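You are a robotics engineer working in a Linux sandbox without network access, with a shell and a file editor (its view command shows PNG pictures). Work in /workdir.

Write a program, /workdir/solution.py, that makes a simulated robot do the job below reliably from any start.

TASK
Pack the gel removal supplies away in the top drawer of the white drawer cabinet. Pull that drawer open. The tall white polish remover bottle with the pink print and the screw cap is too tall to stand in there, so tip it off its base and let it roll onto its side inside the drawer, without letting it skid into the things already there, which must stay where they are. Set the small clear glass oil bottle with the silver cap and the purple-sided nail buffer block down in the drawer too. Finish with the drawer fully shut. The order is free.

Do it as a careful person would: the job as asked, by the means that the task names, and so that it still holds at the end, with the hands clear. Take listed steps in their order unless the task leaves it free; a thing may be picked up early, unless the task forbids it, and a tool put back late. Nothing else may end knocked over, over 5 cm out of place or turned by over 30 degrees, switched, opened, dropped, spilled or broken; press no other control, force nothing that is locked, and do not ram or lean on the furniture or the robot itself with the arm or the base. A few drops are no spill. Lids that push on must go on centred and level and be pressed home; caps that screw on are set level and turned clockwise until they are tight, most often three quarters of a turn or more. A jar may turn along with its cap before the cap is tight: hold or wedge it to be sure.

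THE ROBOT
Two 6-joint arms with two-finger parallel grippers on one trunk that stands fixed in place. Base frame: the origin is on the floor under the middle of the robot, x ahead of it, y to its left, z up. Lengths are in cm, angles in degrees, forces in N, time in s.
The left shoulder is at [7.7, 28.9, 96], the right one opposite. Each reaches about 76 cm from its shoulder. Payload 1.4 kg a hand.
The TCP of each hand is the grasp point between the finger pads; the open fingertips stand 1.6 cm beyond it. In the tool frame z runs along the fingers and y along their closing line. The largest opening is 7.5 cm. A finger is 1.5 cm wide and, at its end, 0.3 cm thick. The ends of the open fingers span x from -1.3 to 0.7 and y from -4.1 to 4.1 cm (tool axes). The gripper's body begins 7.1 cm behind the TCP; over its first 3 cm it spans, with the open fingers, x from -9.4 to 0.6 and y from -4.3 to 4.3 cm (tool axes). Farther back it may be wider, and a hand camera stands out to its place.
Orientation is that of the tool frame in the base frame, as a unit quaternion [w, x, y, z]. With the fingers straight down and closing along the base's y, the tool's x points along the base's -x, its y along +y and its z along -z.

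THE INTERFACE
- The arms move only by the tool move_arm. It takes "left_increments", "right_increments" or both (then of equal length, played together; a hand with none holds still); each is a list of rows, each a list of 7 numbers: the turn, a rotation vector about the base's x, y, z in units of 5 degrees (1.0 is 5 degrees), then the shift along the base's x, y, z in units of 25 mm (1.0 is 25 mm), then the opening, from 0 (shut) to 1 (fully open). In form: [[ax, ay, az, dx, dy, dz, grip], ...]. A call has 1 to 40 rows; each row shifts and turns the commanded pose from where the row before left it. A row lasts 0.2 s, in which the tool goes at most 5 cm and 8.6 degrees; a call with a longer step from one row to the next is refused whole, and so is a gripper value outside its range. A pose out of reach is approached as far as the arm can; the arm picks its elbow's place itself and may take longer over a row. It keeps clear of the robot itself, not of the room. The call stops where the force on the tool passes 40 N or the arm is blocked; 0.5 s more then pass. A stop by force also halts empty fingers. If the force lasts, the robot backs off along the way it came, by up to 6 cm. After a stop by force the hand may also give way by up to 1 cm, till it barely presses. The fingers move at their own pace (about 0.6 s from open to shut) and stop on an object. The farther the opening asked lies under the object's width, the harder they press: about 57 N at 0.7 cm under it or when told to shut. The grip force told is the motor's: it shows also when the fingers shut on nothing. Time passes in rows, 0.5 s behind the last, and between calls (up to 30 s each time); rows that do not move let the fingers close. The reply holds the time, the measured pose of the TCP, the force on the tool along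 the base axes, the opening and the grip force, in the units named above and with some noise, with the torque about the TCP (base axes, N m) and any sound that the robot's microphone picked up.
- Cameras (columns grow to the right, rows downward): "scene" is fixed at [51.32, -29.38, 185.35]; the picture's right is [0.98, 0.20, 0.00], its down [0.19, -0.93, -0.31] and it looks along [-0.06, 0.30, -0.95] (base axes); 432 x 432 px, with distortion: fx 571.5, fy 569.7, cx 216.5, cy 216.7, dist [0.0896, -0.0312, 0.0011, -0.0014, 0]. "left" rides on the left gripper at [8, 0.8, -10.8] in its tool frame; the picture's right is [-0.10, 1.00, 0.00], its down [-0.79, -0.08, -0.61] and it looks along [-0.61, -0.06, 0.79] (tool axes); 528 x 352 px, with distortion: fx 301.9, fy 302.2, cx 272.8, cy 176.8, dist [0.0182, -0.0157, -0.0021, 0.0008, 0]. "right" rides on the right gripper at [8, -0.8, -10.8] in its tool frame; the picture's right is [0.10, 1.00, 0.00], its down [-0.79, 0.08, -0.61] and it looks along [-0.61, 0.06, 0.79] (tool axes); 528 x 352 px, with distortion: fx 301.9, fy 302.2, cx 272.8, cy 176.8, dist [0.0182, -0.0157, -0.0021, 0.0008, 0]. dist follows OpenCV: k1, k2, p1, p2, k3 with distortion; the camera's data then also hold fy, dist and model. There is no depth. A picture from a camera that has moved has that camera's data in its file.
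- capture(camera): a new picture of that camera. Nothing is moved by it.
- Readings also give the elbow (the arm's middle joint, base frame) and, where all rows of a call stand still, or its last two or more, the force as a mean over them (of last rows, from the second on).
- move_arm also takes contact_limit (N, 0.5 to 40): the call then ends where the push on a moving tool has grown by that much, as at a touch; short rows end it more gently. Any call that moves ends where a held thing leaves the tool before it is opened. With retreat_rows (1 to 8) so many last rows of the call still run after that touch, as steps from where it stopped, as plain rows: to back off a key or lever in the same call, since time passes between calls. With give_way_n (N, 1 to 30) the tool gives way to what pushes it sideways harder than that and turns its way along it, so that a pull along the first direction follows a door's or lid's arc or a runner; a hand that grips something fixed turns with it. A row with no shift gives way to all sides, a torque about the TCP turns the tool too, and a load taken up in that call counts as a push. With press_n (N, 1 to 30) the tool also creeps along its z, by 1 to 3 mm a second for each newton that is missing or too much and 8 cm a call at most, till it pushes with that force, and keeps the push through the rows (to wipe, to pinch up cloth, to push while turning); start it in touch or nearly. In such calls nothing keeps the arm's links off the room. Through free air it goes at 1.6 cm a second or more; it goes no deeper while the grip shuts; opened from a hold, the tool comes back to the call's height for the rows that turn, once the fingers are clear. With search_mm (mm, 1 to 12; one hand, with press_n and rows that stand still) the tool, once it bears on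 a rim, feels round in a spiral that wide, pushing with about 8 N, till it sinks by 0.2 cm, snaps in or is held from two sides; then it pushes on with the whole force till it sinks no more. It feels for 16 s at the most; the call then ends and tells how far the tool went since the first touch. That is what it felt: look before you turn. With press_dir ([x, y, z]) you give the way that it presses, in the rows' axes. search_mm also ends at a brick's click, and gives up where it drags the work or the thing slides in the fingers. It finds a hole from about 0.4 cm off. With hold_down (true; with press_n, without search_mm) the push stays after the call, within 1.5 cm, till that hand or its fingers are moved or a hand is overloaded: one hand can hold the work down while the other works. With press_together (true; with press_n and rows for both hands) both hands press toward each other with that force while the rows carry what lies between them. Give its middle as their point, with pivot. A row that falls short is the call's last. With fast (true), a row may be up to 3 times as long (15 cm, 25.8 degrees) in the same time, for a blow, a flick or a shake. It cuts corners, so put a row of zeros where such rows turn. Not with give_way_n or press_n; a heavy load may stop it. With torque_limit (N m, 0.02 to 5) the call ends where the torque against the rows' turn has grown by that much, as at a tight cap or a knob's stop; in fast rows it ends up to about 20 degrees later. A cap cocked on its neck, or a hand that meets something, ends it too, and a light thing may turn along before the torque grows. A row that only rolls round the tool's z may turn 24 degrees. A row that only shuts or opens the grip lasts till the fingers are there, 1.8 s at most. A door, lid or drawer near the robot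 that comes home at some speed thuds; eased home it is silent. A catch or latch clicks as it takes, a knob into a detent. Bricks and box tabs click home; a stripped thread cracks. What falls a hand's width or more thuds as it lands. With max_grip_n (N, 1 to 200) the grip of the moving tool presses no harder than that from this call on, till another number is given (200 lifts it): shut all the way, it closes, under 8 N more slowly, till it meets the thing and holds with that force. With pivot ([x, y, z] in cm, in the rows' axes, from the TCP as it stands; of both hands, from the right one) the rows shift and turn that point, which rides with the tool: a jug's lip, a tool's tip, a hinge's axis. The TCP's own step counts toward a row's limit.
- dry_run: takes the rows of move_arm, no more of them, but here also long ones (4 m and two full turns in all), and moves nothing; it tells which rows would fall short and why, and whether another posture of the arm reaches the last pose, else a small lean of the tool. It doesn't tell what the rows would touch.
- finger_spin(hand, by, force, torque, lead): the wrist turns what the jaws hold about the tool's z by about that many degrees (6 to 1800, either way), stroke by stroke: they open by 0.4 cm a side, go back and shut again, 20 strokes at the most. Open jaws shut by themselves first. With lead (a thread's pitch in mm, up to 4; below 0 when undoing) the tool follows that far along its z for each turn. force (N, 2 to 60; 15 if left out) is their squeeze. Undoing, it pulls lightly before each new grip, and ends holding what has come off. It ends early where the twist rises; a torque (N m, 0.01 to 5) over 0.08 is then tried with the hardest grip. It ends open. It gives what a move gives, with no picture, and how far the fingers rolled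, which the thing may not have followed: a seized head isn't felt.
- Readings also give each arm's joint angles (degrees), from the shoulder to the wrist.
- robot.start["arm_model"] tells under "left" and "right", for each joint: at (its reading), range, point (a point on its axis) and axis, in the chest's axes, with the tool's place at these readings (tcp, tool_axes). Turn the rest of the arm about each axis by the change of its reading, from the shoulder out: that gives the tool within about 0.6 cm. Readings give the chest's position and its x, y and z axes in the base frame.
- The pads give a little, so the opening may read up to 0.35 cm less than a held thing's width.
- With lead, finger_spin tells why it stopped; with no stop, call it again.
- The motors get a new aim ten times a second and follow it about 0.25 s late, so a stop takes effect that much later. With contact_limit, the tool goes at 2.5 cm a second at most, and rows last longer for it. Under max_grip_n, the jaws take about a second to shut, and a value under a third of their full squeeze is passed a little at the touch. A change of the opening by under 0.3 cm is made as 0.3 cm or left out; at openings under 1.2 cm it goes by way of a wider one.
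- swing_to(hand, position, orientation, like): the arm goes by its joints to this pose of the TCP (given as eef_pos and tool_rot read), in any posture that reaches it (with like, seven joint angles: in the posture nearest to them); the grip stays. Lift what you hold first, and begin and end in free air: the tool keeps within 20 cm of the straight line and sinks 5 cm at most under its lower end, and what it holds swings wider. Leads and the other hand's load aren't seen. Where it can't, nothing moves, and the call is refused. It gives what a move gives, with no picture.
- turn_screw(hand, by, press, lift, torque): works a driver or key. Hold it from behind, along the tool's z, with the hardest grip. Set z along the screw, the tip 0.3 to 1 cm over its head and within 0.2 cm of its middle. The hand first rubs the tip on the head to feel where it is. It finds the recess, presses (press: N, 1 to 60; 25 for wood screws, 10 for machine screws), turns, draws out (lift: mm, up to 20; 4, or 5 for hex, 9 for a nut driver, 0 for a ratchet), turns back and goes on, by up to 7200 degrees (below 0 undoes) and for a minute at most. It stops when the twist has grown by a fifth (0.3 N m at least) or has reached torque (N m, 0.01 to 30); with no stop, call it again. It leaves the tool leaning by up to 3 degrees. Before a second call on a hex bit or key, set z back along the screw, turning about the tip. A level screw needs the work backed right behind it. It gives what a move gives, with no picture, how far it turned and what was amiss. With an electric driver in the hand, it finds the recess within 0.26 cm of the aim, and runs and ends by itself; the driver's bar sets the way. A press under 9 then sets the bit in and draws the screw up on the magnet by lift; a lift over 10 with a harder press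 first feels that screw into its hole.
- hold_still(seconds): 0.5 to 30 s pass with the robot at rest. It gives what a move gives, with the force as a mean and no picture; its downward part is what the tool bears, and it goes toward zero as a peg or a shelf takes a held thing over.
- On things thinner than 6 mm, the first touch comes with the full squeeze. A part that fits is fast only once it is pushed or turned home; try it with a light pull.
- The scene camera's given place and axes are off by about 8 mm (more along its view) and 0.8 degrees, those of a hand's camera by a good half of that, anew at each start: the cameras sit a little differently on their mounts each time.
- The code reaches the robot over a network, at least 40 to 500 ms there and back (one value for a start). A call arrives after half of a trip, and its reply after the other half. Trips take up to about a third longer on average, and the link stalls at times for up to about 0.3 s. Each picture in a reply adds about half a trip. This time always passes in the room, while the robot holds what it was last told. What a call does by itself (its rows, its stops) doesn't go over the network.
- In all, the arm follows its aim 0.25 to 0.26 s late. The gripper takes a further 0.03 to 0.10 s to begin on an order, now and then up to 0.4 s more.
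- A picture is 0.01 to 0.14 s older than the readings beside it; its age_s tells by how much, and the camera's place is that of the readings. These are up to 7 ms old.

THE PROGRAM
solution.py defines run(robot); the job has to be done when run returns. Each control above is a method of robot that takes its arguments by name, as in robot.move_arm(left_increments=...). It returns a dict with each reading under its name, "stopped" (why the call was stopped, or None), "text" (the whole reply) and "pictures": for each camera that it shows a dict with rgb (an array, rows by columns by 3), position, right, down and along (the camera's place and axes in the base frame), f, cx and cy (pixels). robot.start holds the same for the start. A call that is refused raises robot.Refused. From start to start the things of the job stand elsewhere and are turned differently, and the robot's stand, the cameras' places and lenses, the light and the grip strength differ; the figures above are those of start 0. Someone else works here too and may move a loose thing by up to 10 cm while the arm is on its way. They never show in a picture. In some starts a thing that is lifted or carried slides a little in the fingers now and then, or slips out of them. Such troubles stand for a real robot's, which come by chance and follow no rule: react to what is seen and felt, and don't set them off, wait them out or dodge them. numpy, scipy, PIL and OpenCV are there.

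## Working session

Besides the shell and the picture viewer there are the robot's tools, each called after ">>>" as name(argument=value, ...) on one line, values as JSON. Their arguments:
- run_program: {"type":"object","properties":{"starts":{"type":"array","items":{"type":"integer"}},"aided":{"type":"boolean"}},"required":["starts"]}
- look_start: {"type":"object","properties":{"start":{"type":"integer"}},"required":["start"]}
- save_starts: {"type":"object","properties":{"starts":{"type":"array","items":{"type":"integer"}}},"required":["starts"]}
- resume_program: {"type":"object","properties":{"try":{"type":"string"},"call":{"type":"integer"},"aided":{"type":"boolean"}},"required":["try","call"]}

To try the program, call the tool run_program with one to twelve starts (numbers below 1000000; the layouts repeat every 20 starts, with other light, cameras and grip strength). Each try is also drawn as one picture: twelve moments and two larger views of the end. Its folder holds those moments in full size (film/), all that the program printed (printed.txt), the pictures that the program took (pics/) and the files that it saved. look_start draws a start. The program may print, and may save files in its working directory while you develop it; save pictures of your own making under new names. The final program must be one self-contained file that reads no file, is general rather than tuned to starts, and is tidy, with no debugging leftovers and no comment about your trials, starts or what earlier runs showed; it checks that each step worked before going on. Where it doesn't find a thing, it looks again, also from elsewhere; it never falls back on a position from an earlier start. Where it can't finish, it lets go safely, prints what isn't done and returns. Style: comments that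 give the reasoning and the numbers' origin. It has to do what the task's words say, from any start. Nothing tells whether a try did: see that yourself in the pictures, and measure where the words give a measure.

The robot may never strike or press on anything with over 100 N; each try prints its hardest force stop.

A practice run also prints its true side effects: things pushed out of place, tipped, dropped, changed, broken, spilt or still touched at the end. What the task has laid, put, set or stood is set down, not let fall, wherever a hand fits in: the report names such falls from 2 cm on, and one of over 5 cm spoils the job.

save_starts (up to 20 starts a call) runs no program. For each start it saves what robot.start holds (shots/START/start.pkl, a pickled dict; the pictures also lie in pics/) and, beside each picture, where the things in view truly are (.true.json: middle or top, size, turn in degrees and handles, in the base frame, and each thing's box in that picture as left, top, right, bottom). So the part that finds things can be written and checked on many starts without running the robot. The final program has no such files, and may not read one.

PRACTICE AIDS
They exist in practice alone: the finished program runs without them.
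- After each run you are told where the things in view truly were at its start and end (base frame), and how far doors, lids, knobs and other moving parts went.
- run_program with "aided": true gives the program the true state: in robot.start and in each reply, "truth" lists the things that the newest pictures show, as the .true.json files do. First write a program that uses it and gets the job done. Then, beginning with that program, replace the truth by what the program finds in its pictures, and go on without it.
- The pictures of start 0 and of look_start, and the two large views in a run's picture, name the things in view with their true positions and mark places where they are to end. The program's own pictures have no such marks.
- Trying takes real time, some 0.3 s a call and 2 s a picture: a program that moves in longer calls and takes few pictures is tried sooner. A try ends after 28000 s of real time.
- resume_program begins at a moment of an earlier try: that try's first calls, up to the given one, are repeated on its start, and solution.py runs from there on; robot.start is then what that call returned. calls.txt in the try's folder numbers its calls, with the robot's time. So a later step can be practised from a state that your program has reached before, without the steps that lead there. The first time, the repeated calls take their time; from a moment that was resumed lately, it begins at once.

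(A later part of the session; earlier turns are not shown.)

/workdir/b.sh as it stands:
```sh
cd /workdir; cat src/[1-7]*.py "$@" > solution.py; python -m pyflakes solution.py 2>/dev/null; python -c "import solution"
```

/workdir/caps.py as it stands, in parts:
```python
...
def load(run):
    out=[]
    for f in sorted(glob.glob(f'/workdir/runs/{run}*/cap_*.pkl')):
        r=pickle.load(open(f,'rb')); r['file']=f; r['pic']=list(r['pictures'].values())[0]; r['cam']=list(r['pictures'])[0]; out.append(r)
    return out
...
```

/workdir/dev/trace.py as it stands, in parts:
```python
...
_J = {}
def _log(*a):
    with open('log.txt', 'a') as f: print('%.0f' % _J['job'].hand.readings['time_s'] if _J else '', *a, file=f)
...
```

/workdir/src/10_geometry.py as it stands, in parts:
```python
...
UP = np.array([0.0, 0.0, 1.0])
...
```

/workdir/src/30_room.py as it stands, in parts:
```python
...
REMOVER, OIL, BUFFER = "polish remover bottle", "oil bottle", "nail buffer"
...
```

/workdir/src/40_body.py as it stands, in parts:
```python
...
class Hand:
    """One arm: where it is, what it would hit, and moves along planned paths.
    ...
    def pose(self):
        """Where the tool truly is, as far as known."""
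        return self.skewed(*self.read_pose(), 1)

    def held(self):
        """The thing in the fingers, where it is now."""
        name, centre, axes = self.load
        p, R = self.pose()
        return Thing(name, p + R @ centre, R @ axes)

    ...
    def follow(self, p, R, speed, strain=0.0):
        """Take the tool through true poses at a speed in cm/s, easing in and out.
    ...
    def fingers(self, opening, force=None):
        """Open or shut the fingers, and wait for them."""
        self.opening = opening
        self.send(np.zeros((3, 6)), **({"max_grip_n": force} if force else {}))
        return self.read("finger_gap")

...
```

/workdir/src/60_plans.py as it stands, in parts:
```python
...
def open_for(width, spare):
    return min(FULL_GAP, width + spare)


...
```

>>> run_program(starts=[83,162,159,169,173,174,176,177], aided=true)

```text
start 83: the program ran to its end; ended at 454 s after 178 calls; force stops 0; side effects: none; picture: runs/056_start83/film.png
truly, at the start (base frame, cm): top drawer middle [78.5, -8.0, 58.9], slid to 0.0 (shut 0.0, open 41.5); polish remover bottle middle [49.9, 44.3, 82.6], turned -180.0 degrees; cuticle oil bottle middle [43.0, 44.6, 78.6], turned -90.0 degrees; nail buffer middle [43.4, 23.7, 76.6], turned 135.0 degrees; lid middle [49.9, 44.3, 88.7], turned -180.0 degrees; oil brush cap middle [43.0, 44.6, 80.2], turned -90.0 degrees; desk towel middle [64.9, 24.1, 76.3], its own corners [[59.6, 29.6, 76.1], [59.4, 29.1, 76.3], [59.6, 29.0, 76.5], [60.0, 29.5, 76.6]], 28% lying open; lint-free wipe middle [61.9, 36.1, 76.1], its own corners [[59.2, 39.9, 76.1], [58.6, 33.9, 76.2], [64.5, 32.4, 76.1], [65.1, 38.4, 76.2]], 100% lying open; lint-free wipe middle [63.5, 44.8, 76.1], its own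 corners [[59.7, 47.4, 76.1], [61.1, 41.5, 76.1], [67.2, 42.2, 76.1], [65.8, 48.0, 76.1]], 100% lying open; sanding bit middle [71.3, 32.5, 77.6], turned to 0.0 degrees (shut 0.0, open 360.0)
truly, at the end (base frame, cm): top drawer middle [78.5, -8.0, 58.9], slid to 0.0 (shut 0.0, open 41.5); polish remover bottle middle [87.1, -2.7, 58.9], turned -96.0 degrees; nail buffer middle [87.2, -15.1, 57.2], turned -106.0 degrees; lint-free wipe middle [61.9, 36.1, 76.1], its own corners [[59.2, 39.9, 76.1], [58.6, 33.9, 76.2], [64.5, 32.4, 76.1], [65.1, 38.4, 76.2]], 100% lying open; lint-free wipe middle [63.5, 44.8, 76.1], its own corners [[59.7, 47.4, 76.1], [61.1, 41.5, 76.1], [67.2, 42.2, 76.1], [65.8, 48.0, 76.1]], 100% lying open; desk towel middle [64.9, 24.1, 76.3], its own corners [[59.6, 29.6, 76.1], [59.4, 29.1, 76.3], [59.6, 29.0, 76.5], [60.0, 29.5, 76.6]], 28% lying open; sanding bit middle [71.3, 32.5, 77.6], turned to 0.0 degrees (shut 0.0, open 360.0)
truly, parts that move: top drawer slides from 0 (shut) to 415 (open) mm: 0 at the start, 0 to 312.7 on the way, 0 at the end; sanding bit turns from 0 (shut) to 360 (open) degrees: 0 at the start, 0 to 0 on the way, 0 at the end; second drawer slides from 0 (shut) to 415 (open) mm: 0 at the start, 0 to 0 on the way, 0 at the end; third drawer slides from 0 (shut) to 415 (open) mm: 0 at the start, 0 to 0 on the way, 0 at the end; fourth drawer slides from 0 (shut) to 415 (open) mm: 0 at the start, 0 to 0 on the way, 0 at the end
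nail buffer: it doesn't lie as thought
All three things are in the drawer, and it is shut.

start 162: the program ran to its end; ended at 403 s after 144 calls; force stops 0; side effects: none; picture: runs/056_start162/film.png
truly, at the start (base frame, cm): top drawer middle [83.5, -13.0, 58.9], slid to 0.0 (shut 0.0, open 41.5); polish remover bottle middle [50.9, 16.7, 82.6], turned -157.0 degrees; cuticle oil bottle middle [48.0, 24.5, 78.6], turned -90.0 degrees; nail buffer middle [38.7, 21.5, 76.6], turned 168.0 degrees; lid middle [50.9, 16.7, 88.7], turned -157.0 degrees; oil brush cap middle [48.0, 24.5, 80.2], turned -90.0 degrees
truly, at the end (base frame, cm): top drawer middle [83.5, -13.0, 58.9], slid to 0.0 (shut 0.0, open 41.5); cuticle oil bottle middle [85.2, -10.0, 59.1], turned -120.0 degrees; lint-free wipe middle [68.5, 39.8, 76.1], its own corners [[64.7, 42.4, 76.1], [66.2, 36.5, 76.1], [72.2, 37.1, 76.1], [70.8, 43.0, 76.1]], 100% lying open; lint-free wipe middle [66.9, 31.1, 76.1], its own corners [[64.3, 34.9, 76.1], [63.6, 28.9, 76.2], [69.5, 27.4, 76.1], [70.1, 33.4, 76.2]], 100% lying open; swatch stick middle [70.5, 55.3, 76.5], turned 86.0 degrees
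truly, parts that move: top drawer slides from 0 (shut) to 415 (open) mm: 0 at the start, 0 to 370 on the way, 0 at the end; second drawer slides from 0 (shut) to 415 (open) mm: 0 at the start, 0 to 0 on the way, 0 at the end; third drawer slides from 0 (shut) to 415 (open) mm: 0 at the start, 0 to 0 on the way, 0 at the end; fourth drawer slides from 0 (shut) to 415 (open) mm: 0 at the start, 0 to 0 on the way, 0 at the end; sanding bit turns from 0 (shut) to 360 (open) degrees: 0 at the start, 0 to 0 on the way, 0 at the end
All three things are in the drawer, and it is shut.

start 159: the program ran to its end; ended at 516 s after 169 calls; force stops 0; side effects: none; picture: runs/056_start159/film.png
truly, at the start (base frame, cm): top drawer middle [83.5, -18.0, 58.9], slid to 0.0 (shut 0.0, open 41.5); polish remover bottle middle [54.5, 21.0, 82.6], turned -110.0 degrees; cuticle oil bottle middle [44.0, 23.0, 78.6], turned -90.0 degrees; nail buffer middle [42.2, 14.7, 76.6], turned 74.0 degrees; oil brush cap middle [44.0, 23.0, 80.2], turned -90.0 degrees; lid middle [54.5, 21.0, 88.7], turned -110.0 degrees
truly, at the end (base frame, cm): top drawer middle [83.5, -18.0, 58.9], slid to 0.0 (shut 0.0, open 41.5); polish remover bottle middle [94.6, -13.6, 58.9], turned 85.0 degrees; cuticle oil bottle middle [97.1, -21.9, 59.1], turned 90.0 degrees; lint-free wipe middle [68.5, 34.8, 76.1], its own corners [[64.7, 37.4, 76.1], [66.2, 31.5, 76.1], [72.2, 32.1, 76.1], [70.8, 38.0, 76.1]], 100% lying open; lint-free wipe middle [66.9, 26.1, 76.1], its own corners [[64.2, 29.9, 76.1], [63.6, 23.9, 76.2], [69.5, 22.4, 76.1], [70.1, 28.4, 76.2]], 100% lying open; swatch stick middle [70.5, 50.3, 76.5], turned 86.0 degrees
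truly, parts that move: top drawer slides from 0 (shut) to 415 (open) mm: 0 at the start, 0 to 364.8 on the way, 0 at the end; second drawer slides from 0 (shut) to 415 (open) mm: 0 at the start, 0 to 0 on the way, 0 at the end; third drawer slides from 0 (shut) to 415 (open) mm: 0 at the start, 0 to 0 on the way, 0 at the end; fourth drawer slides from 0 (shut) to 415 (open) mm: 0 at the start, 0 to 0 on the way, 0 at the end; sanding bit turns from 0 (shut) to 360 (open) degrees: 0 at the start, 0 to 0 on the way, 0 at the end
nail buffer: it doesn't lie as thought
All three things are in the drawer, and it is shut.

start 169: the program ran to its end; ended at 446 s after 184 calls; force stops 0; side effects: none; picture: runs/056_start169/film.png
truly, at the start (base frame, cm): top drawer middle [83.5, -8.0, 58.9], slid to 0.0 (shut 0.0, open 41.5); polish remover bottle middle [38.9, 45.2, 82.6], turned -96.0 degrees; cuticle oil bottle middle [48.0, 47.5, 78.6], turned -90.0 degrees; nail buffer middle [44.0, 29.0, 76.6], turned 145.0 degrees; lid middle [38.9, 45.2, 88.7], turned -96.0 degrees; oil brush cap middle [48.0, 47.5, 80.2], turned -90.0 degrees; lint-free wipe middle [66.9, 36.1, 76.1], its own corners [[64.3, 39.9, 76.1], [63.6, 33.9, 76.2], [69.5, 32.4, 76.1], [70.1, 38.4, 76.2]], 100% lying open; desk towel middle [69.9, 24.1, 76.3], its own corners [[64.6, 29.6, 76.1], [64.4, 29.1, 76.3], [64.6, 29.0, 76.5], [65.0, 29.4, 76.6]], 28% lying open
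truly, at the end (base frame, cm): top drawer middle [83.4, -8.0, 58.9], slid to 0.03 (shut 0.0, open 41.5); nail buffer middle [89.7, -14.6, 57.2], turned -86.0 degrees; lint-free wipe middle [66.9, 36.1, 76.1], its own corners [[64.3, 39.9, 76.1], [63.6, 33.9, 76.2], [69.5, 32.4, 76.1], [70.1, 38.4, 76.2]], 100% lying open; lint-free wipe middle [68.5, 44.8, 76.1], its own corners [[64.7, 47.4, 76.1], [66.2, 41.5, 76.1], [72.2, 42.1, 76.1], [70.8, 48.0, 76.1]], 100% lying open
truly, parts that move: top drawer slides from 0 (shut) to 415 (open) mm: 0 at the start, 0 to 348.6 on the way, 0.3 at the end; second drawer slides from 0 (shut) to 415 (open) mm: 0 at the start, 0 to 0 on the way, 0 at the end; sanding bit turns from 0 (shut) to 360 (open) degrees: 0 at the start, 0 to 0 on the way, 0 at the end; third drawer slides from 0 (shut) to 415 (open) mm: 0 at the start, 0 to 0 on the way, 0 at the end; fourth drawer slides from 0 (shut) to 415 (open) mm: 0 at the start, 0 to 0 on the way, 0 at the end
All three things are in the drawer, and it is shut.

start 173: the program ran to its end; ended at 417 s after 169 calls; force stops 0; side effects: none; picture: runs/056_start173/film.png
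truly, at the start (base frame, cm): top drawer middle [83.5, -8.0, 58.9], slid to 0.0 (shut 0.0, open 41.5); polish remover bottle middle [51.1, 23.0, 82.6], turned 132.0 degrees; cuticle oil bottle middle [51.1, 33.0, 78.6], turned -90.0 degrees; nail buffer middle [38.7, 27.4, 76.6], turned -63.0 degrees; lid middle [51.1, 23.0, 88.7], turned 132.0 degrees; oil brush cap middle [51.1, 33.0, 80.2], turned -90.0 degrees
truly, at the end (base frame, cm): top drawer middle [83.5, -8.0, 58.9], slid to 0.0 (shut 0.0, open 41.5); cuticle oil bottle middle [86.9, -5.8, 59.1], turned -119.0 degrees; nail buffer middle [91.9, -14.1, 57.2], turned 89.0 degrees; lint-free wipe middle [66.9, 36.1, 76.1], its own corners [[64.2, 39.9, 76.1], [63.6, 33.9, 76.2], [69.5, 32.4, 76.1], [70.1, 38.4, 76.2]], 100% lying open; lint-free wipe middle [68.5, 44.8, 76.1], its own corners [[64.7, 47.4, 76.1], [66.1, 41.5, 76.1], [72.2, 42.2, 76.1], [70.8, 48.0, 76.1]], 100% lying open
truly, parts that move: top drawer slides from 0 (shut) to 415 (open) mm: 0 at the start, 0 to 352.8 on the way, 0 at the end; second drawer slides from 0 (shut) to 415 (open) mm: 0 at the start, 0 to 0 on the way, 0 at the end; third drawer slides from 0 (shut) to 415 (open) mm: 0 at the start, 0 to 0 on the way, 0 at the end; fourth drawer slides from 0 (shut) to 415 (open) mm: 0 at the start, 0 to 0 on the way, 0 at the end; sanding bit turns from 0 (shut) to 360 (open) degrees: 0 at the start, 0 to 0 on the way, 0 at the end
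All three things are in the drawer, and it is shut.

start 174: the program ran to its end; ended at 360 s after 139 calls; force stops 0; side effects: none; picture: runs/056_start174/film.png
truly, at the start (base frame, cm): top drawer middle [83.5, -8.0, 58.9], slid to 0.0 (shut 0.0, open 41.5); polish remover bottle middle [56.4, 31.3, 82.6], turned 12.0 degrees; cuticle oil bottle middle [48.0, 45.8, 78.6], turned -90.0 degrees; nail buffer middle [40.7, 32.2, 76.6], turned 155.0 degrees; lid middle [56.4, 31.3, 88.7], turned 12.0 degrees; oil brush cap middle [48.0, 45.8, 80.2], turned -90.0 degrees
truly, at the end (base frame, cm): top drawer middle [83.4, -8.0, 58.9], slid to 0.07 (shut 0.0, open 41.5); polish remover bottle middle [94.0, -3.8, 58.9], turned 72.0 degrees; cuticle oil bottle middle [84.5, 0.9, 59.1], turned -103.0 degrees; nail buffer middle [87.4, -7.8, 57.2], turned 150.0 degrees; lint-free wipe middle [66.9, 36.1, 76.1], its own corners [[64.3, 39.9, 76.1], [63.6, 33.9, 76.2], [69.5, 32.4, 76.1], [70.1, 38.4, 76.2]], 100% lying open; lint-free wipe middle [68.5, 44.8, 76.1], its own corners [[64.7, 47.4, 76.1], [66.2, 41.5, 76.1], [72.2, 42.1, 76.1], [70.8, 48.0, 76.1]], 100% lying open
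truly, parts that move: top drawer slides from 0 (shut) to 415 (open) mm: 0 at the start, 0 to 354.2 on the way, 0.7 at the end; second drawer slides from 0 (shut) to 415 (open) mm: 0 at the start, 0 to 0 on the way, 0 at the end; third drawer slides from 0 (shut) to 415 (open) mm: 0 at the start, 0 to 0 on the way, 0 at the end; fourth drawer slides from 0 (shut) to 415 (open) mm: 0 at the start, 0 to 0 on the way, 0 at the end; sanding bit turns from 0 (shut) to 360 (open) degrees: 0 at the start, 0 to 0 on the way, 0 at the end
All three things are in the drawer, and it is shut.

start 176: the program ran to its end; ended at 490 s after 205 calls; force stops 0; side effects: none; picture: runs/056_start176/film.png
truly, at the start (base frame, cm): top drawer middle [83.5, -8.0, 58.9], slid to 0.0 (shut 0.0, open 41.5); polish remover bottle middle [52.9, 22.1, 82.6], turned -143.0 degrees; cuticle oil bottle middle [48.0, 35.6, 78.6], turned -90.0 degrees; nail buffer middle [44.4, 27.8, 76.6], turned 87.0 degrees; lid middle [52.9, 22.1, 88.7], turned -143.0 degrees; oil brush cap middle [48.0, 35.6, 80.2], turned -90.0 degrees
truly, at the end (base frame, cm): top drawer middle [83.5, -8.0, 58.9], slid to 0.0 (shut 0.0, open 41.5); nail buffer middle [89.4, -14.1, 57.2], turned -91.0 degrees; lint-free wipe middle [66.9, 36.1, 76.1], its own corners [[64.3, 39.9, 76.1], [63.6, 33.9, 76.2], [69.5, 32.4, 76.1], [70.1, 38.4, 76.2]], 100% lying open; lint-free wipe middle [68.5, 44.8, 76.1], its own corners [[64.7, 47.4, 76.1], [66.2, 41.5, 76.1], [72.2, 42.1, 76.1], [70.8, 48.0, 76.1]], 100% lying open
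truly, parts that move: top drawer slides from 0 (shut) to 415 (open) mm: 0 at the start, 0 to 362.4 on the way, 0 at the end; second drawer slides from 0 (shut) to 415 (open) mm: 0 at the start, 0 to 0 on the way, 0 at the end; third drawer slides from 0 (shut) to 415 (open) mm: 0 at the start, 0 to 0 on the way, 0 at the end; fourth drawer slides from 0 (shut) to 415 (open) mm: 0 at the start, 0 to 0 on the way, 0 at the end; sanding bit turns from 0 (shut) to 360 (open) degrees: 0 at the start, 0 to 0 on the way, 0 at the end
nail buffer: it doesn't lie as thought
All three things are in the drawer, and it is shut.

start 177: the program ran to its end; ended at 544 s after 198 calls; force stops 0; side effects: none; picture: runs/056_start177/film.png
truly, at the start (base frame, cm): top drawer middle [83.5, -18.0, 58.9], slid to 0.0 (shut 0.0, open 41.5); polish remover bottle middle [46.6, 27.9, 82.6], turned -12.0 degrees; cuticle oil bottle middle [48.0, 33.9, 78.6], turned -90.0 degrees; nail buffer middle [54.3, 20.5, 76.6], turned -165.0 degrees; lid middle [46.6, 27.9, 88.7], turned -12.0 degrees; oil brush cap middle [48.0, 33.9, 80.2], turned -90.0 degrees
truly, at the end (base frame, cm): top drawer middle [83.5, -18.0, 58.9], slid to 0.0 (shut 0.0, open 41.5); cuticle oil bottle middle [96.0, -22.2, 59.1], turned 89.0 degrees; lint-free wipe middle [68.5, 34.8, 76.1], its own corners [[64.7, 37.4, 76.1], [66.2, 31.5, 76.1], [72.2, 32.1, 76.1], [70.8, 38.0, 76.1]], 100% lying open; lint-free wipe middle [66.9, 26.1, 76.1], its own corners [[64.2, 29.9, 76.1], [63.6, 23.9, 76.2], [69.5, 22.4, 76.1], [70.1, 28.4, 76.2]], 100% lying open; swatch stick middle [70.5, 50.3, 76.5], turned 86.0 degrees
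truly, parts that move: top drawer slides from 0 (shut) to 415 (open) mm: 0 at the start, 0 to 361.2 on the way, 0 at the end; second drawer slides from 0 (shut) to 415 (open) mm: 0 at the start, 0 to 0 on the way, 0 at the end; third drawer slides from 0 (shut) to 415 (open) mm: 0 at the start, 0 to 0 on the way, 0 at the end; sanding bit turns from 0 (shut) to 360 (open) degrees: 0 at the start, 0 to 0 on the way, 0 at the end; fourth drawer slides from 0 (shut) to 415 (open) mm: 0 at the start, 0 to 0 on the way, 0 at the end
All three things are in the drawer, and it is shut.
```

```bash
cd /workdir; grep -h "touched" runs/056*/log.txt | sed 's/F \[.*\] lags/lags/' | cut -c1-150; python dev/chk.py 056
```

```text
162 touched [ 0.18 -0.25  0.31] lags [-0.05  0.23 -0.1  -0.19  0.05 -0.03 -0.28 -0.21 -0.05  0.22  0.64]
281 touched [ 0.11 -0.1   0.22] lags [0.52]
321 touched [ 0.16 -0.06  0.16] lags [ 0.05  0.04 -0.06  0.08 -0.    0.05  0.05 -0.01  0.11  0.17  0.46]
393 touched [ 0.1  -0.07  0.44] lags [-0.02  0.02 -0.01  0.09  0.09  0.09  0.03  0.04  0.02  0.27  0.74]
454 touched [0.54 0.08 0.57] lags [-0.11 -0.08 -0.18 -0.1  -0.14 -0.1  -0.1  -0.23 -0.06  0.45  0.87]
148 touched [ 0.25 -0.24  0.39] lags [-0.22 -0.37 -0.23 -0.26 -0.39 -0.22 -0.19 -0.29 -0.23  0.21  0.69]
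265 touched [ 0.41 -0.49  0.47] lags [ 0.11  0.   -0.05 -0.06  0.01 -0.05 -0.13 -0.02 -0.06  0.41  0.88]
306 touched [-0.01  0.05  0.25] lags [0.55]
341 touched [0.35 0.05 0.2 ] lags [ 0.19 -0.04  0.07 -0.01 -0.11  0.01 -0.01  0.01  0.13  0.06  0.5 ]
168 touched [ 0.2  -0.21 -0.2 ] lags [ 0.07  0.06 -0.14 -0.04  0.14 -0.14 -0.24 -0.19  0.05 -0.14  0.11  0.6 ]
267 touched [ 0.21 -0.14  0.62] lags [-0.18 -0.09  0.08 -0.12  0.17 -0.04 -0.04 -0.11  0.08  0.54]
301 touched [ 0.01 -0.01  0.07] lags [0.41 0.87]
332 touched [ 0.04  0.04 -0.26] lags [ 0.03 -0.24 -0.15 -0.01 -0.05  0.04 -0.18 -0.02  0.02 -0.01  0.08  0.54]
360 touched [0.16 0.08 0.24] lags [0.54]
393 touched [-0.03 -0.04 -0.69] lags [ 0.04  0.03 -0.17 -0.09  0.06 -0.04 -0.05  0.04  0.01  0.05  0.02  0.19  0.64]
130 touched [ 0.33 -0.36  0.42] lags [-0.22 -0.11 -0.02 -0.09 -0.04 -0.28 -0.11 -0.08 -0.03  0.3   0.74]
225 touched [ 0.34 -0.38  0.44] lags [ 0.22  0.23  0.24 -0.11  0.01 -0.11 -0.17 -0.1  -0.06  0.44  0.87]
268 touched [ 0.02 -0.12  0.16] lags [0.46]
301 touched [ 0.08  0.09 -0.07] lags [ 0.08  0.01 -0.02 -0.3  -0.01 -0.14  0.06  0.   -0.08 -0.03  0.34  0.77]
329 touched [-0.06 -0.16  0.27] lags [0.57]
361 touched [ 0.67  0.07 -0.14] lags [ 0.06  0.01 -0.16  0.01  0.21  0.09  0.09  0.13 -0.1  -0.01  0.34  0.8 ]
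134 touched [ 0.21 -0.3   0.43] lags [-0.04  0.14  0.01 -0.03 -0.08 -0.07 -0.1   0.02  0.07  0.26  0.73]
206 touched [-0.3   0.07  0.34] lags [0.64]
238 touched [ 0.44 -0.28  0.49] lags [ 0.05  0.24  0.1   0.21 -0.05 -0.08  0.14  0.05  0.07  0.36  0.79]
296 touched [ 0.13 -0.25  0.54] lags [ 0.03  0.02 -0.05  0.07  0.11  0.14 -0.04 -0.14  0.09  0.54]
134 touched [ 0.53 -0.45  0.61] lags [ 0.06 -0.19 -0.17 -0.2  -0.04  0.05 -0.01  0.02  0.04  0.41  0.91]
219 touched [ 0.42 -0.27  0.6 ] lags [-0.14 -0.03 -0.13 -0.01  0.2  -0.06  0.11  0.02  0.09  0.58]
251 touched [-0.02  0.01 -0.02] lags [0.31 0.78]
288 touched [ 0.11 -0.01  0.04] lags [-0.11  0.01  0.04  0.01  0.06 -0.09  0.03  0.    0.1  -0.02  0.43  0.88]
342 touched [-0.    0.04  0.02] lags [0.33 0.82]
371 touched [ 0.08 -0.1  -0.17] lags [-0.06  0.04  0.05  0.1   0.07 -0.02  0.08  0.05 -0.16 -0.01  0.18  0.65]
403 touched [-0.   -0.05  0.31] lags [0.61]
437 touched [ 0.45  0.02 -0.44] lags [-0.04  0.09  0.07  0.02  0.09  0.12  0.2  -0.01  0.16 -0.05  0.07  0.45  0.88]
156 touched [ 0.3  -0.14  0.22] lags [-0.17 -0.07 -0.06 -0.26 -0.04  0.03 -0.09 -0.02 -0.11  0.19  0.68]
245 touched [-0.19  0.05  0.21] lags [0.51]
282 touched [ 0.09 -0.05 -0.09] lags [ 0.03 -0.06  0.   -0.06 -0.03 -0.05  0.01 -0.07 -0.04 -0.07  0.23  0.71]
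324 touched [ 0.02 -0.06  0.1 ] lags [0.42 0.9 ]
360 touched [ 0.04  0.01 -0.03] lags [ 0.01 -0.09 -0.01 -0.04 -0.08 -0.03 -0.01 -0.07  0.05 -0.07  0.28  0.77]
424 touched [ 0.09 -0.09  0.67] lags [ 0.   -0.14  0.12 -0.13  0.05 -0.07 -0.06 -0.26  0.    0.47]
483 touched [0.56 0.17 0.39] lags [-0.07  0.    0.11  0.08  0.11 -0.09 -0.02 -0.21 -0.04  0.35  0.81]
141 touched [ 0.04 -0.09  0.11] lags [-0.45 -0.2  -0.09 -0.18 -0.05 -0.55 -0.56 -0.13 -0.24  0.01  0.5 ]
243 touched [ 0.31 -0.22  0.34] lags [-0.02 -0.08 -0.11 -0.24 -0.19 -0.14 -0.13 -0.24 -0.12  0.12  0.64]
307 touched [0.05 0.04 0.21] lags [0.51]
340 touched [-0.06  0.01 -0.38] lags [-0.01 -0.04 -0.03  0.   -0.09 -0.09 -0.1  -0.18 -0.1  -0.17 -0.04  0.43  0.92]
369 touched [ 0.14 -0.02  0.22] lags [0.52]
400 touched [0.51 0.01 0.38] lags [ 0.01  0.05 -0.09 -0.08 -0.01 -0.14 -0.03 -0.06 -0.09  0.31  0.68]
56_start159 moved [0. 0. 0.] pol [30.6  4.4] t90 cut [33.1 -3.9] t0 nai [26.6 -7. ] t0 ang -5
56_start162 moved [0. 0. 0.] pol [29.6 11.2] t90 cut [21.2  3. ] t0 nai [32.8  1.1] t0 ang 10
56_start169 moved [0.1 0.  0. ] pol [30.5  4.9] t90 cut [19.7  6.7] t0 nai [25.7 -6.6] t0 ang 6
56_start173 moved [0. 0. 0.] pol [31.   9.5] t90 cut [22.9  2.2] t0 nai [27.9 -6.1] t0 ang -7
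56_start174 moved [0.1 0.1 0.1] pol [30.1  4.2] t90 cut [20.6  8.9] t0 nai [23.5  0.2] t0 ang -18
56_start176 moved [0. 0. 0.] pol [29.8 11.3] t90 cut [22.3  2.7] t0 nai [25.4 -6.1] t0 ang 5
56_start177 moved [0. 0. 0.] pol [30.6  9.4] t90 cut [32.  -4.2] t0 nai [23.9 -1.6] t0 ang 1
056_start83 moved [0. 0. 0.] pol [28.1  5.3] t90 cut [23.5 -1.7] t0 nai [28.2 -7.1] t0 ang -7
```

```bash
cd /workdir; cat > dev/cap.py <<'E'

# ---- practice hook: act out a slide in the fingers, to try the recovery
_withdraw = Hand.withdraw
def _wd(h, distance=9.0):
    if h.load and h.load[0] != BUFFER and distance == 5.0 and not h.held().lying:
        k = _J[h.load[0]] = _J.get(h.load[0], 0) + 1
        up = {1: 4.8 if h.load[0] == REMOVER else 4.2, 2: 1.8 if h.load[0] == REMOVER else 1.5}.get(k)
        if up:
            _log('HOOK slide', up)
            p, R = h.pose(); h.fingers(open_for(h.width, 2.0)); h.follow(p + up * UP, R, 4.0); h.fingers(0)
            if k == 1: return
    _withdraw(h, distance)
Hand.withdraw = _wd
E
sh b.sh dev/trace.py dev/cap.py
```

```text
(no output)
```

>>> run_program(starts=[178,179,180,181], aided=true)

```text
start 178: the program ran to its end; ended at 662 s after 248 calls; force stops 0; side effects: none; picture: runs/057_start178/film.png
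truly, at the start (base frame, cm): top drawer middle [83.5, -18.0, 58.9], slid to 0.0 (shut 0.0, open 41.5); polish remover bottle middle [59.5, 38.7, 82.6], turned 180.0 degrees; cuticle oil bottle middle [48.0, 41.3, 78.6], turned -90.0 degrees; nail buffer middle [50.7, 29.2, 76.6], turned 106.0 degrees; oil brush cap middle [48.0, 41.3, 80.2], turned -90.0 degrees; lid middle [59.5, 38.7, 88.7], turned 180.0 degrees
truly, at the end (base frame, cm): top drawer middle [83.5, -18.0, 58.9], slid to 0.0 (shut 0.0, open 41.5); cuticle oil bottle middle [91.1, -25.8, 59.1], turned 180.0 degrees; lint-free wipe middle [68.5, 34.8, 76.1], its own corners [[64.7, 37.4, 76.1], [66.2, 31.5, 76.1], [72.2, 32.1, 76.1], [70.8, 38.0, 76.1]], 100% lying open; lint-free wipe middle [66.9, 26.1, 76.1], its own corners [[64.2, 29.9, 76.1], [63.6, 23.9, 76.2], [69.5, 22.4, 76.1], [70.1, 28.4, 76.2]], 100% lying open; swatch stick middle [70.5, 50.3, 76.5], turned 86.0 degrees
truly, parts that move: top drawer slides from 0 (shut) to 415 (open) mm: 0 at the start, 0 to 358.9 on the way, 0 at the end; second drawer slides from 0 (shut) to 415 (open) mm: 0 at the start, 0 to 0 on the way, 0 at the end; third drawer slides from 0 (shut) to 415 (open) mm: 0 at the start, 0 to 0 on the way, 0 at the end; sanding bit turns from 0 (shut) to 360 (open) degrees: 0 at the start, 0 to 0 on the way, 0 at the end; fourth drawer slides from 0 (shut) to 415 (open) mm: 0 at the start, 0 to 0 on the way, 0 at the end
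polish remover bottle: the fingers didn't close on it
polish remover bottle: it slipped in the fingers
oil bottle: it slipped in the fingers
All three things are in the drawer, and it is shut.

start 179: the program ran to its end; ended at 588 s after 211 calls; force stops 0; side effects: none; picture: runs/057_start179/film.png
truly, at the start (base frame, cm): top drawer middle [83.5, -18.0, 58.9], slid to 0.0 (shut 0.0, open 41.5); polish remover bottle middle [54.5, 21.0, 82.6], turned -110.0 degrees; cuticle oil bottle middle [44.0, 23.0, 78.6], turned -90.0 degrees; nail buffer middle [42.2, 14.7, 76.6], turned 74.0 degrees; oil brush cap middle [44.0, 23.0, 80.2], turned -90.0 degrees; lid middle [54.5, 21.0, 88.7], turned -110.0 degrees; lint-free wipe middle [66.9, 26.1, 76.1], its own corners [[64.2, 29.9, 76.1], [63.6, 23.9, 76.2], [69.5, 22.4, 76.1], [70.1, 28.4, 76.2]], 100% lying open
truly, at the end (base frame, cm): top drawer middle [83.5, -18.0, 58.9], slid to 0.0 (shut 0.0, open 41.5); polish remover bottle middle [94.7, -12.4, 58.9], turned 90.0 degrees; cuticle oil bottle middle [98.6, -21.7, 59.1], turned 89.0 degrees; lint-free wipe middle [68.5, 34.8, 76.1], its own corners [[64.7, 37.4, 76.1], [66.2, 31.5, 76.1], [72.2, 32.1, 76.1], [70.8, 38.0, 76.1]], 100% lying open; lint-free wipe middle [66.9, 26.1, 76.1], its own corners [[64.2, 29.9, 76.1], [63.6, 23.9, 76.2], [69.5, 22.4, 76.1], [70.1, 28.4, 76.2]], 100% lying open; swatch stick middle [70.5, 50.3, 76.5], turned 86.0 degrees
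truly, parts that move: top drawer slides from 0 (shut) to 415 (open) mm: 0 at the start, 0 to 367.9 on the way, 0 at the end; second drawer slides from 0 (shut) to 415 (open) mm: 0 at the start, 0 to 0 on the way, 0 at the end; third drawer slides from 0 (shut) to 415 (open) mm: 0 at the start, 0 to 0 on the way, 0 at the end; fourth drawer slides from 0 (shut) to 415 (open) mm: 0 at the start, 0 to 0 on the way, 0 at the end; sanding bit turns from 0 (shut) to 360 (open) degrees: 0 at the start, 0 to 0 on the way, 0 at the end
polish remover bottle: it slipped in the fingers
oil bottle: it slipped in the fingers
All three things are in the drawer, and it is shut.

start 180: the program ran to its end; ended at 750 s after 294 calls; force stops 0; side effects: none; picture: runs/057_start180/film.png
truly, at the start (base frame, cm): top drawer middle [83.5, -18.0, 58.9], slid to 0.0 (shut 0.0, open 41.5); polish remover bottle middle [56.3, 26.4, 82.6], turned 173.0 degrees; cuticle oil bottle middle [48.0, 26.7, 78.6], turned -90.0 degrees; nail buffer middle [43.4, 18.3, 76.6], turned -159.0 degrees; oil brush cap middle [48.0, 26.7, 80.2], turned -90.0 degrees; lid middle [56.3, 26.4, 88.7], turned 173.0 degrees
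truly, at the end (base frame, cm): top drawer middle [83.5, -18.0, 58.9], slid to 0.0 (shut 0.0, open 41.5); cuticle oil bottle middle [95.6, -18.4, 59.1], turned 91.0 degrees; lint-free wipe middle [68.5, 34.8, 76.1], its own corners [[64.7, 37.4, 76.1], [66.2, 31.5, 76.1], [72.2, 32.1, 76.1], [70.8, 38.0, 76.1]], 100% lying open; lint-free wipe middle [66.9, 26.1, 76.1], its own corners [[64.2, 29.9, 76.1], [63.6, 23.9, 76.2], [69.5, 22.4, 76.1], [70.1, 28.4, 76.2]], 100% lying open; swatch stick middle [70.5, 50.3, 76.5], turned 86.0 degrees
truly, parts that move: top drawer slides from 0 (shut) to 415 (open) mm: 0 at the start, 0 to 360.8 on the way, 0 at the end; second drawer slides from 0 (shut) to 415 (open) mm: 0 at the start, 0 to 0 on the way, 0 at the end; third drawer slides from 0 (shut) to 415 (open) mm: 0 at the start, 0 to 0 on the way, 0 at the end; fourth drawer slides from 0 (shut) to 415 (open) mm: 0 at the start, 0 to 0 on the way, 0 at the end; sanding bit turns from 0 (shut) to 360 (open) degrees: 0 at the start, 0 to 0 on the way, 0 at the end; speed dial turns from 0 (shut) to 270 (open) degrees: 0 at the start, 0 to 0 on the way, 0 at the end
polish remover bottle: it doesn't lie as thought
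polish remover bottle: it slipped in the fingers
nail buffer: it doesn't show as it was
oil bottle: it doesn't lie as thought
oil bottle: it slipped in the fingers
oil bottle: it slipped in the fingers
All three things are in the drawer, and it is shut.

start 181: the program ran to its end; ended at 578 s after 233 calls; force stops 0; side effects: none; picture: runs/057_start181/film.png
truly, at the start (base frame, cm): top drawer middle [83.5, -18.0, 58.9], slid to 0.0 (shut 0.0, open 41.5); polish remover bottle middle [61.9, 33.4, 82.6], turned -100.0 degrees; cuticle oil bottle middle [48.0, 36.8, 78.6], turned -90.0 degrees; nail buffer middle [42.3, 31.9, 76.6], turned 78.0 degrees; oil brush cap middle [48.0, 36.8, 80.2], turned -90.0 degrees; lid middle [61.9, 33.4, 88.7], turned -100.0 degrees
truly, at the end (base frame, cm): top drawer middle [83.5, -18.0, 58.9], slid to 0.0 (shut 0.0, open 41.5); cuticle oil bottle middle [95.8, -21.6, 59.1], turned 89.0 degrees; lint-free wipe middle [68.5, 34.8, 76.1], its own corners [[64.7, 37.4, 76.1], [66.2, 31.5, 76.1], [72.2, 32.1, 76.1], [70.8, 38.0, 76.1]], 100% lying open; lint-free wipe middle [66.9, 26.1, 76.1], its own corners [[64.2, 29.9, 76.1], [63.6, 23.9, 76.2], [69.5, 22.4, 76.1], [70.1, 28.4, 76.2]], 100% lying open; swatch stick middle [70.5, 50.3, 76.5], turned 86.0 degrees
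truly, parts that move: top drawer slides from 0 (shut) to 415 (open) mm: 0 at the start, 0 to 363.1 on the way, 0 at the end; second drawer slides from 0 (shut) to 415 (open) mm: 0 at the start, 0 to 0 on the way, 0 at the end; third drawer slides from 0 (shut) to 415 (open) mm: 0 at the start, 0 to 0 on the way, 0 at the end; sanding bit turns from 0 (shut) to 360 (open) degrees: 0 at the start, 0 to 0 on the way, 0 at the end; fourth drawer slides from 0 (shut) to 415 (open) mm: 0 at the start, 0 to 0 on the way, 0 at the end
polish remover bottle: it slipped in the fingers
oil bottle: it slipped in the fingers
All three things are in the drawer, and it is shut.
```

```bash
cd /workdir; for s in 178 179 180 181; do echo == $s; grep -h "HOOK\|touched\|PUT\|PRINT\|SEND\|fingers.*(0" runs/057_start$s/log.txt | sed 's/F \[.*\] lags/lags/; s/slack.*//' | cut -c1-130 | grep -v "nai\|8.0)\|200.0\|click"; done | head -120; python dev/chk.py 057
```

```text
== 178
62 fingers right (0, 30.0) -> 1.22 at [ 0.17  0.06 60.6 ] 
72 fingers right (0, 30.0) -> 1.15 at [-3.75  0.36 60.62] 
119 fingers left (0, 20.0) -> 4.22 at [-3.47 56.72 84.1 ] 
121 PRINT polish remover bottle: the fingers didn't close on it
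143 fingers left (0, 20.0) -> 4.4 at [-3.45 56.76 83.86] 
143 HOOK slide 4.8
151 fingers left (0,) -> 2.66 at [-3.47 56.81 88.67] 
152 fingers left (0,) -> 2.66 at [-3.47 56.81 88.66] 
156 touched [ 0.22 -0.04  4.66] lags [0.24 0.71]
162 PRINT polish remover bottle: it slipped in the fingers
168   PUT pol left meant [-3.26 56.79 87.46] desk err [ 0.31 -0.22  4.71] tilt 0
191 fingers left (0, 20.0) -> 4.37 at [-3.17 56.82 84.13] 
191 HOOK slide 1.8
198 fingers left (0,) -> 4.37 at [-3.14 56.81 85.66] 
224 touched [ 0.59 -0.36  1.57] lags [-0.21 -0.27 -0.1   0.   -0.06 -0.21  0.01  0.5   1.02]
242   PUT pol left meant [-12.82   7.11  64.92] in err [ 0.1  -0.07  1.57] tilt 0
313 touched [0.01 0.05 0.03] lags [0.4  0.83]
352 touched [ 0.14 -0.07 -0.15] lags [ 0.13  0.1  -0.04  0.09  0.12  0.14 -0.02  0.17  0.04  0.17  0.17  0.65]
392 touched [-0.08 -0.16  0.28] lags [0.58]
426 touched [ 0.23  0.21 -0.32] lags [ 0.01 -0.02  0.02 -0.05  0.02 -0.1  -0.05  0.01 -0.04  0.01  0.05  0.48]
462 fingers left (0, 30.0) -> 3.48 at [-15.51  59.47  78.74] 
462 HOOK slide 4.2
470 fingers left (0,) -> 1.59 at [-15.61  59.52  82.92] 
471 fingers left (0,) -> 1.59 at [-15.59  59.5   82.93] 
476 touched [0.   0.07 4.32] lags [0.12 0.58 1.06]
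482 PRINT oil bottle: it slipped in the fingers
489   PUT oil left meant [-15.51  59.56  83.92] desk err [-0.45 -0.04  4.32] tilt 0
512 fingers left (0, 30.0) -> 3.48 at [-15.34  59.56  78.68] 
512 HOOK slide 1.5
517 fingers left (0,) -> 3.44 at [-15.23  59.62  80.34] 
543 touched [ 0.03 -0.09  1.83] lags [ 0.09 -0.04  0.11 -0.05 -0.   -0.01  0.2   0.66  1.13]
561   PUT oil left meant [-21.48  29.21  81.43] desk err [ 0.08 -0.13  1.83] tilt 0
573 fingers right (0, 30.0) -> 3.48 at [-21.74  30.11  79.12] 
603 touched [ 0.25 -0.03 -0.1 ] lags [-0.03 -0.06 -0.07 -0.09  0.12 -0.13  0.07  0.07  0.08 -0.04  0.18  0.7 ]
614   PUT oil right meant [-8.7  -7.53 60.05] in err [-0.18  0.02 -0.05] tilt 0
628 fingers right (0, 30.0) -> 1.15 at [-36.27   0.8   60.6 ] 
662 PRINT All three things are in the drawer, and it is shut.
== 179
58 fingers right (0, 30.0) -> 1.2 at [ 0.23 -0.19 61.75] 
71 fingers right (0, 30.0) -> 1.12 at [-3.23  0.16 61.73] 
129 fingers left (0, 20.0) -> 4.4 at [-9.2  37.52 84.08] 
129 HOOK slide 4.8
138 fingers left (0,) -> 2.69 at [-9.22 37.54 89.09] 
139 fingers left (0,) -> 2.69 at [-9.23 37.53 89.09] 
143 touched [-0.03  0.06  4.97] lags [0.32 0.77]
150 PRINT polish remover bottle: it slipped in the fingers
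157   PUT pol left meant [-9.23 37.55 87.77] desk err [-0.16 -0.19  5.02] tilt 0
185 fingers left (0, 20.0) -> 4.37 at [-9.38 37.44 83.7 ] 
185 HOOK slide 1.8
192 fingers left (0,) -> 4.39 at [-9.51 37.49 85.3 ] 
220 touched [ 0.29 -0.26  1.87] lags [-0.21 -0.11 -0.04  0.06 -0.05 -0.03  0.41  0.89]
237   PUT pol left meant [-14.03   7.23  65.22] in err [-0.27 -0.34  1.87] tilt 0
252   SEND right None ['heard: thud'] at [-9.89  8.62 69.61]
293 touched [-0.1  -0.19  0.22] lags [0.52]
336 touched [0.4  0.11 0.09] lags [0.03 0.09 0.03 0.1  0.17 0.07 0.18 0.06 0.17 0.22 0.44 0.89]
376 fingers left (0, 30.0) -> 3.46 at [-19.71  39.67  78.84] 
376 HOOK slide 4.2
384 fingers left (0,) -> 1.56 at [-19.76  39.59  83.17] 
385 fingers left (0,) -> 1.56 at [-19.76  39.59  83.17] 
389 touched [0.   0.05 4.59] lags [0.25 0.73]
396 PRINT oil bottle: it slipped in the fingers
402   PUT oil left meant [-19.66  39.63  84.19] desk err [-0.2  -0.27  4.59] tilt 0
430 fingers left (0, 30.0) -> 3.46 at [-19.83  39.81  78.95] 
430 HOOK slide 1.5
436 fingers left (0,) -> 3.45 at [-19.91  39.96  80.51] 
463 touched [ 0.07 -0.12  1.98] lags [-0.15  0.17  0.01  0.07  0.08  0.02  0.34  0.78]
481   PUT oil left meant [-21.43  29.19  81.58] desk err [-0.21  0.28  1.98] tilt 0
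495 fingers right (0, 30.0) -> 3.46 at [-21.53  30.78  80.09] 
524 touched [ 0.61 -0.01  0.82] lags [ 0.04 -0.06  0.05  0.08  0.09  0.03  0.16  0.08  0.24  0.75]
534   PUT oil right meant [-1.72 -4.52 60.97] in err [0.1  0.49 0.87] tilt 0
551 fingers right (0, 30.0) -> 1.12 at [-36.57   0.46  60.79] 
588 PRINT All three things are in the drawer, and it is shut.
== 180
47 fingers right (0, 30.0) -> 1.21 at [ 0.15 -0.04 61.11] 
59 fingers right (0, 30.0) -> 1.2 at [-3.51  0.26 61.16] 
89 PRINT polish remover bottle: it doesn't lie as thought
112 fingers left (0, 20.0) -> 4.36 at [-8.1  44.32 83.91] 
112 HOOK slide 4.8
120 fingers left (0,) -> 2.68 at [-8.07 44.34 88.83] 
121 fingers left (0,) -> 2.68 at [-8.08 44.34 88.83] 
126 touched [0.63 0.08 4.78] lags [0.18 0.68 1.17]
132 PRINT polish remover bottle: it slipped in the fingers
138   PUT pol left meant [-7.48 44.46 87.58] desk err [ 0.46 -0.03  4.83] tilt 0
159 fingers left (0, 20.0) -> 4.39 at [-8.16 44.4  83.87] 
159 HOOK slide 1.8
165 fingers left (0,) -> 4.38 at [-8.18 44.51 85.57] 
188 touched [ 0.64 -0.38  2.13] lags [-0.06  0.28 -0.22 -0.11  0.08  0.2   0.68  1.13]
203   PUT pol left meant [-13.19   7.11  65.49] in err [-0.3  -0.82  2.14] tilt 0
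215   SEND right None ['heard: thud'] at [-8.81  8.26 68.94]
269 touched [-0.12  0.06  0.05] lags [0.39 0.85]
299 touched [ 0.01 -0.    0.  ] lags [ 0.02 -0.11 -0.02 -0.29 -0.1   0.05 -0.11 -0.18 -0.13 -0.13  0.36  0.8 ]
395 touched [0.02 0.15 0.05] lags [0.4  0.85]
427 touched [ 0.08  0.03 -0.05] lags [-0.08  0.06 -0.06  0.06 -0.21  0.07  0.05  0.12  0.    0.06  0.26  0.75]
464 touched [ 0.   -0.13  0.31] lags [0.61]
498 touched [0.63 0.19 0.  ] lags [-0.02 -0.12 -0.01  0.05  0.01  0.17  0.04  0.02  0.04  0.04  0.38  0.8 ]
519 PRINT oil bottle: it doesn't lie as thought
540 fingers left (0, 30.0) -> 3.46 at [-16.77  44.56  78.93] 
540 HOOK slide 4.2
547 fingers left (0,) -> 1.56 at [-16.73  44.54  83.27] 
548 fingers left (0,) -> 1.56 at [-16.73  44.54  83.28] 
553 touched [0.1  0.   4.49] lags [0.22 0.68 1.17]
559 PRINT oil bottle: it slipped in the fingers
564   PUT oil left meant [-16.46  44.53  84.09] desk err [-0.11 -0.16  4.49] tilt 0
585 fingers left (0, 30.0) -> 3.47 at [-16.66  44.83  78.79] 
585 HOOK slide 1.5
590 fingers left (0,) -> 3.45 at [-16.37  44.76  80.42] 
592   SEND left stopped in row 6 (left hand): the held thing left the tool; the commanded pose is now the measured one ['stopped i
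593 fingers left (0,) -> 0.0 at [-16.24  44.74  85.29] 
593 PRINT oil bottle: it slipped in the fingers
619 fingers left (0, 30.0) -> 3.47 at [-16.59  44.84  78.85] 
645 touched [ 0.11 -0.15  1.03] lags [-0.09 -0.02  0.11  0.35 -0.06  0.19 -0.08  0.15  0.35  0.83]
662   PUT oil left meant [-21.4   29.16  80.63] desk err [0.16 0.03 1.03] tilt 0
672 fingers right (0, 30.0) -> 3.47 at [-21.62  30.42  79.39] 
698 touched [0.61 0.01 0.56] lags [-0.04  0.11 -0.3   0.08  0.18 -0.16  0.08  0.01 -0.04  0.33  0.86]
706   PUT oil right meant [-4.26  0.01 60.71] in err [0.13 0.28 0.61] tilt 0
721 fingers right (0, 30.0) -> 1.25 at [-36.31   0.05  60.88] 
750 PRINT All three things are in the drawer, and it is shut.
== 181
53 fingers right (0, 30.0) -> 1.22 at [ 0.15  0.05 61.41] 
57_start178 moved [0. 0. 0.] pol [29.9 10. ] t90 cut [27.1 -7.8] t0 nai [22.4 -0.6] t0 ang 5
57_start179 moved [0. 0. 0.] pol [30.7  5.6] t90 cut [34.6 -3.7] t0 nai [26.9 -5. ] t0 ang 0
57_start180 moved [0. 0. 0.] pol [30.8 10.1] t90 cut [31.6 -0.4] t0 nai [25.3 -6. ] t0 ang 5
57_start181 moved [0. 0. 0.] pol [30.3 11.3] t90 cut [31.8 -3.6] t0 nai [24.4 -0.8] t0 ang 10
```

```bash
cd /workdir; sh b.sh dev/trace.py
```

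```text
(no output)
```

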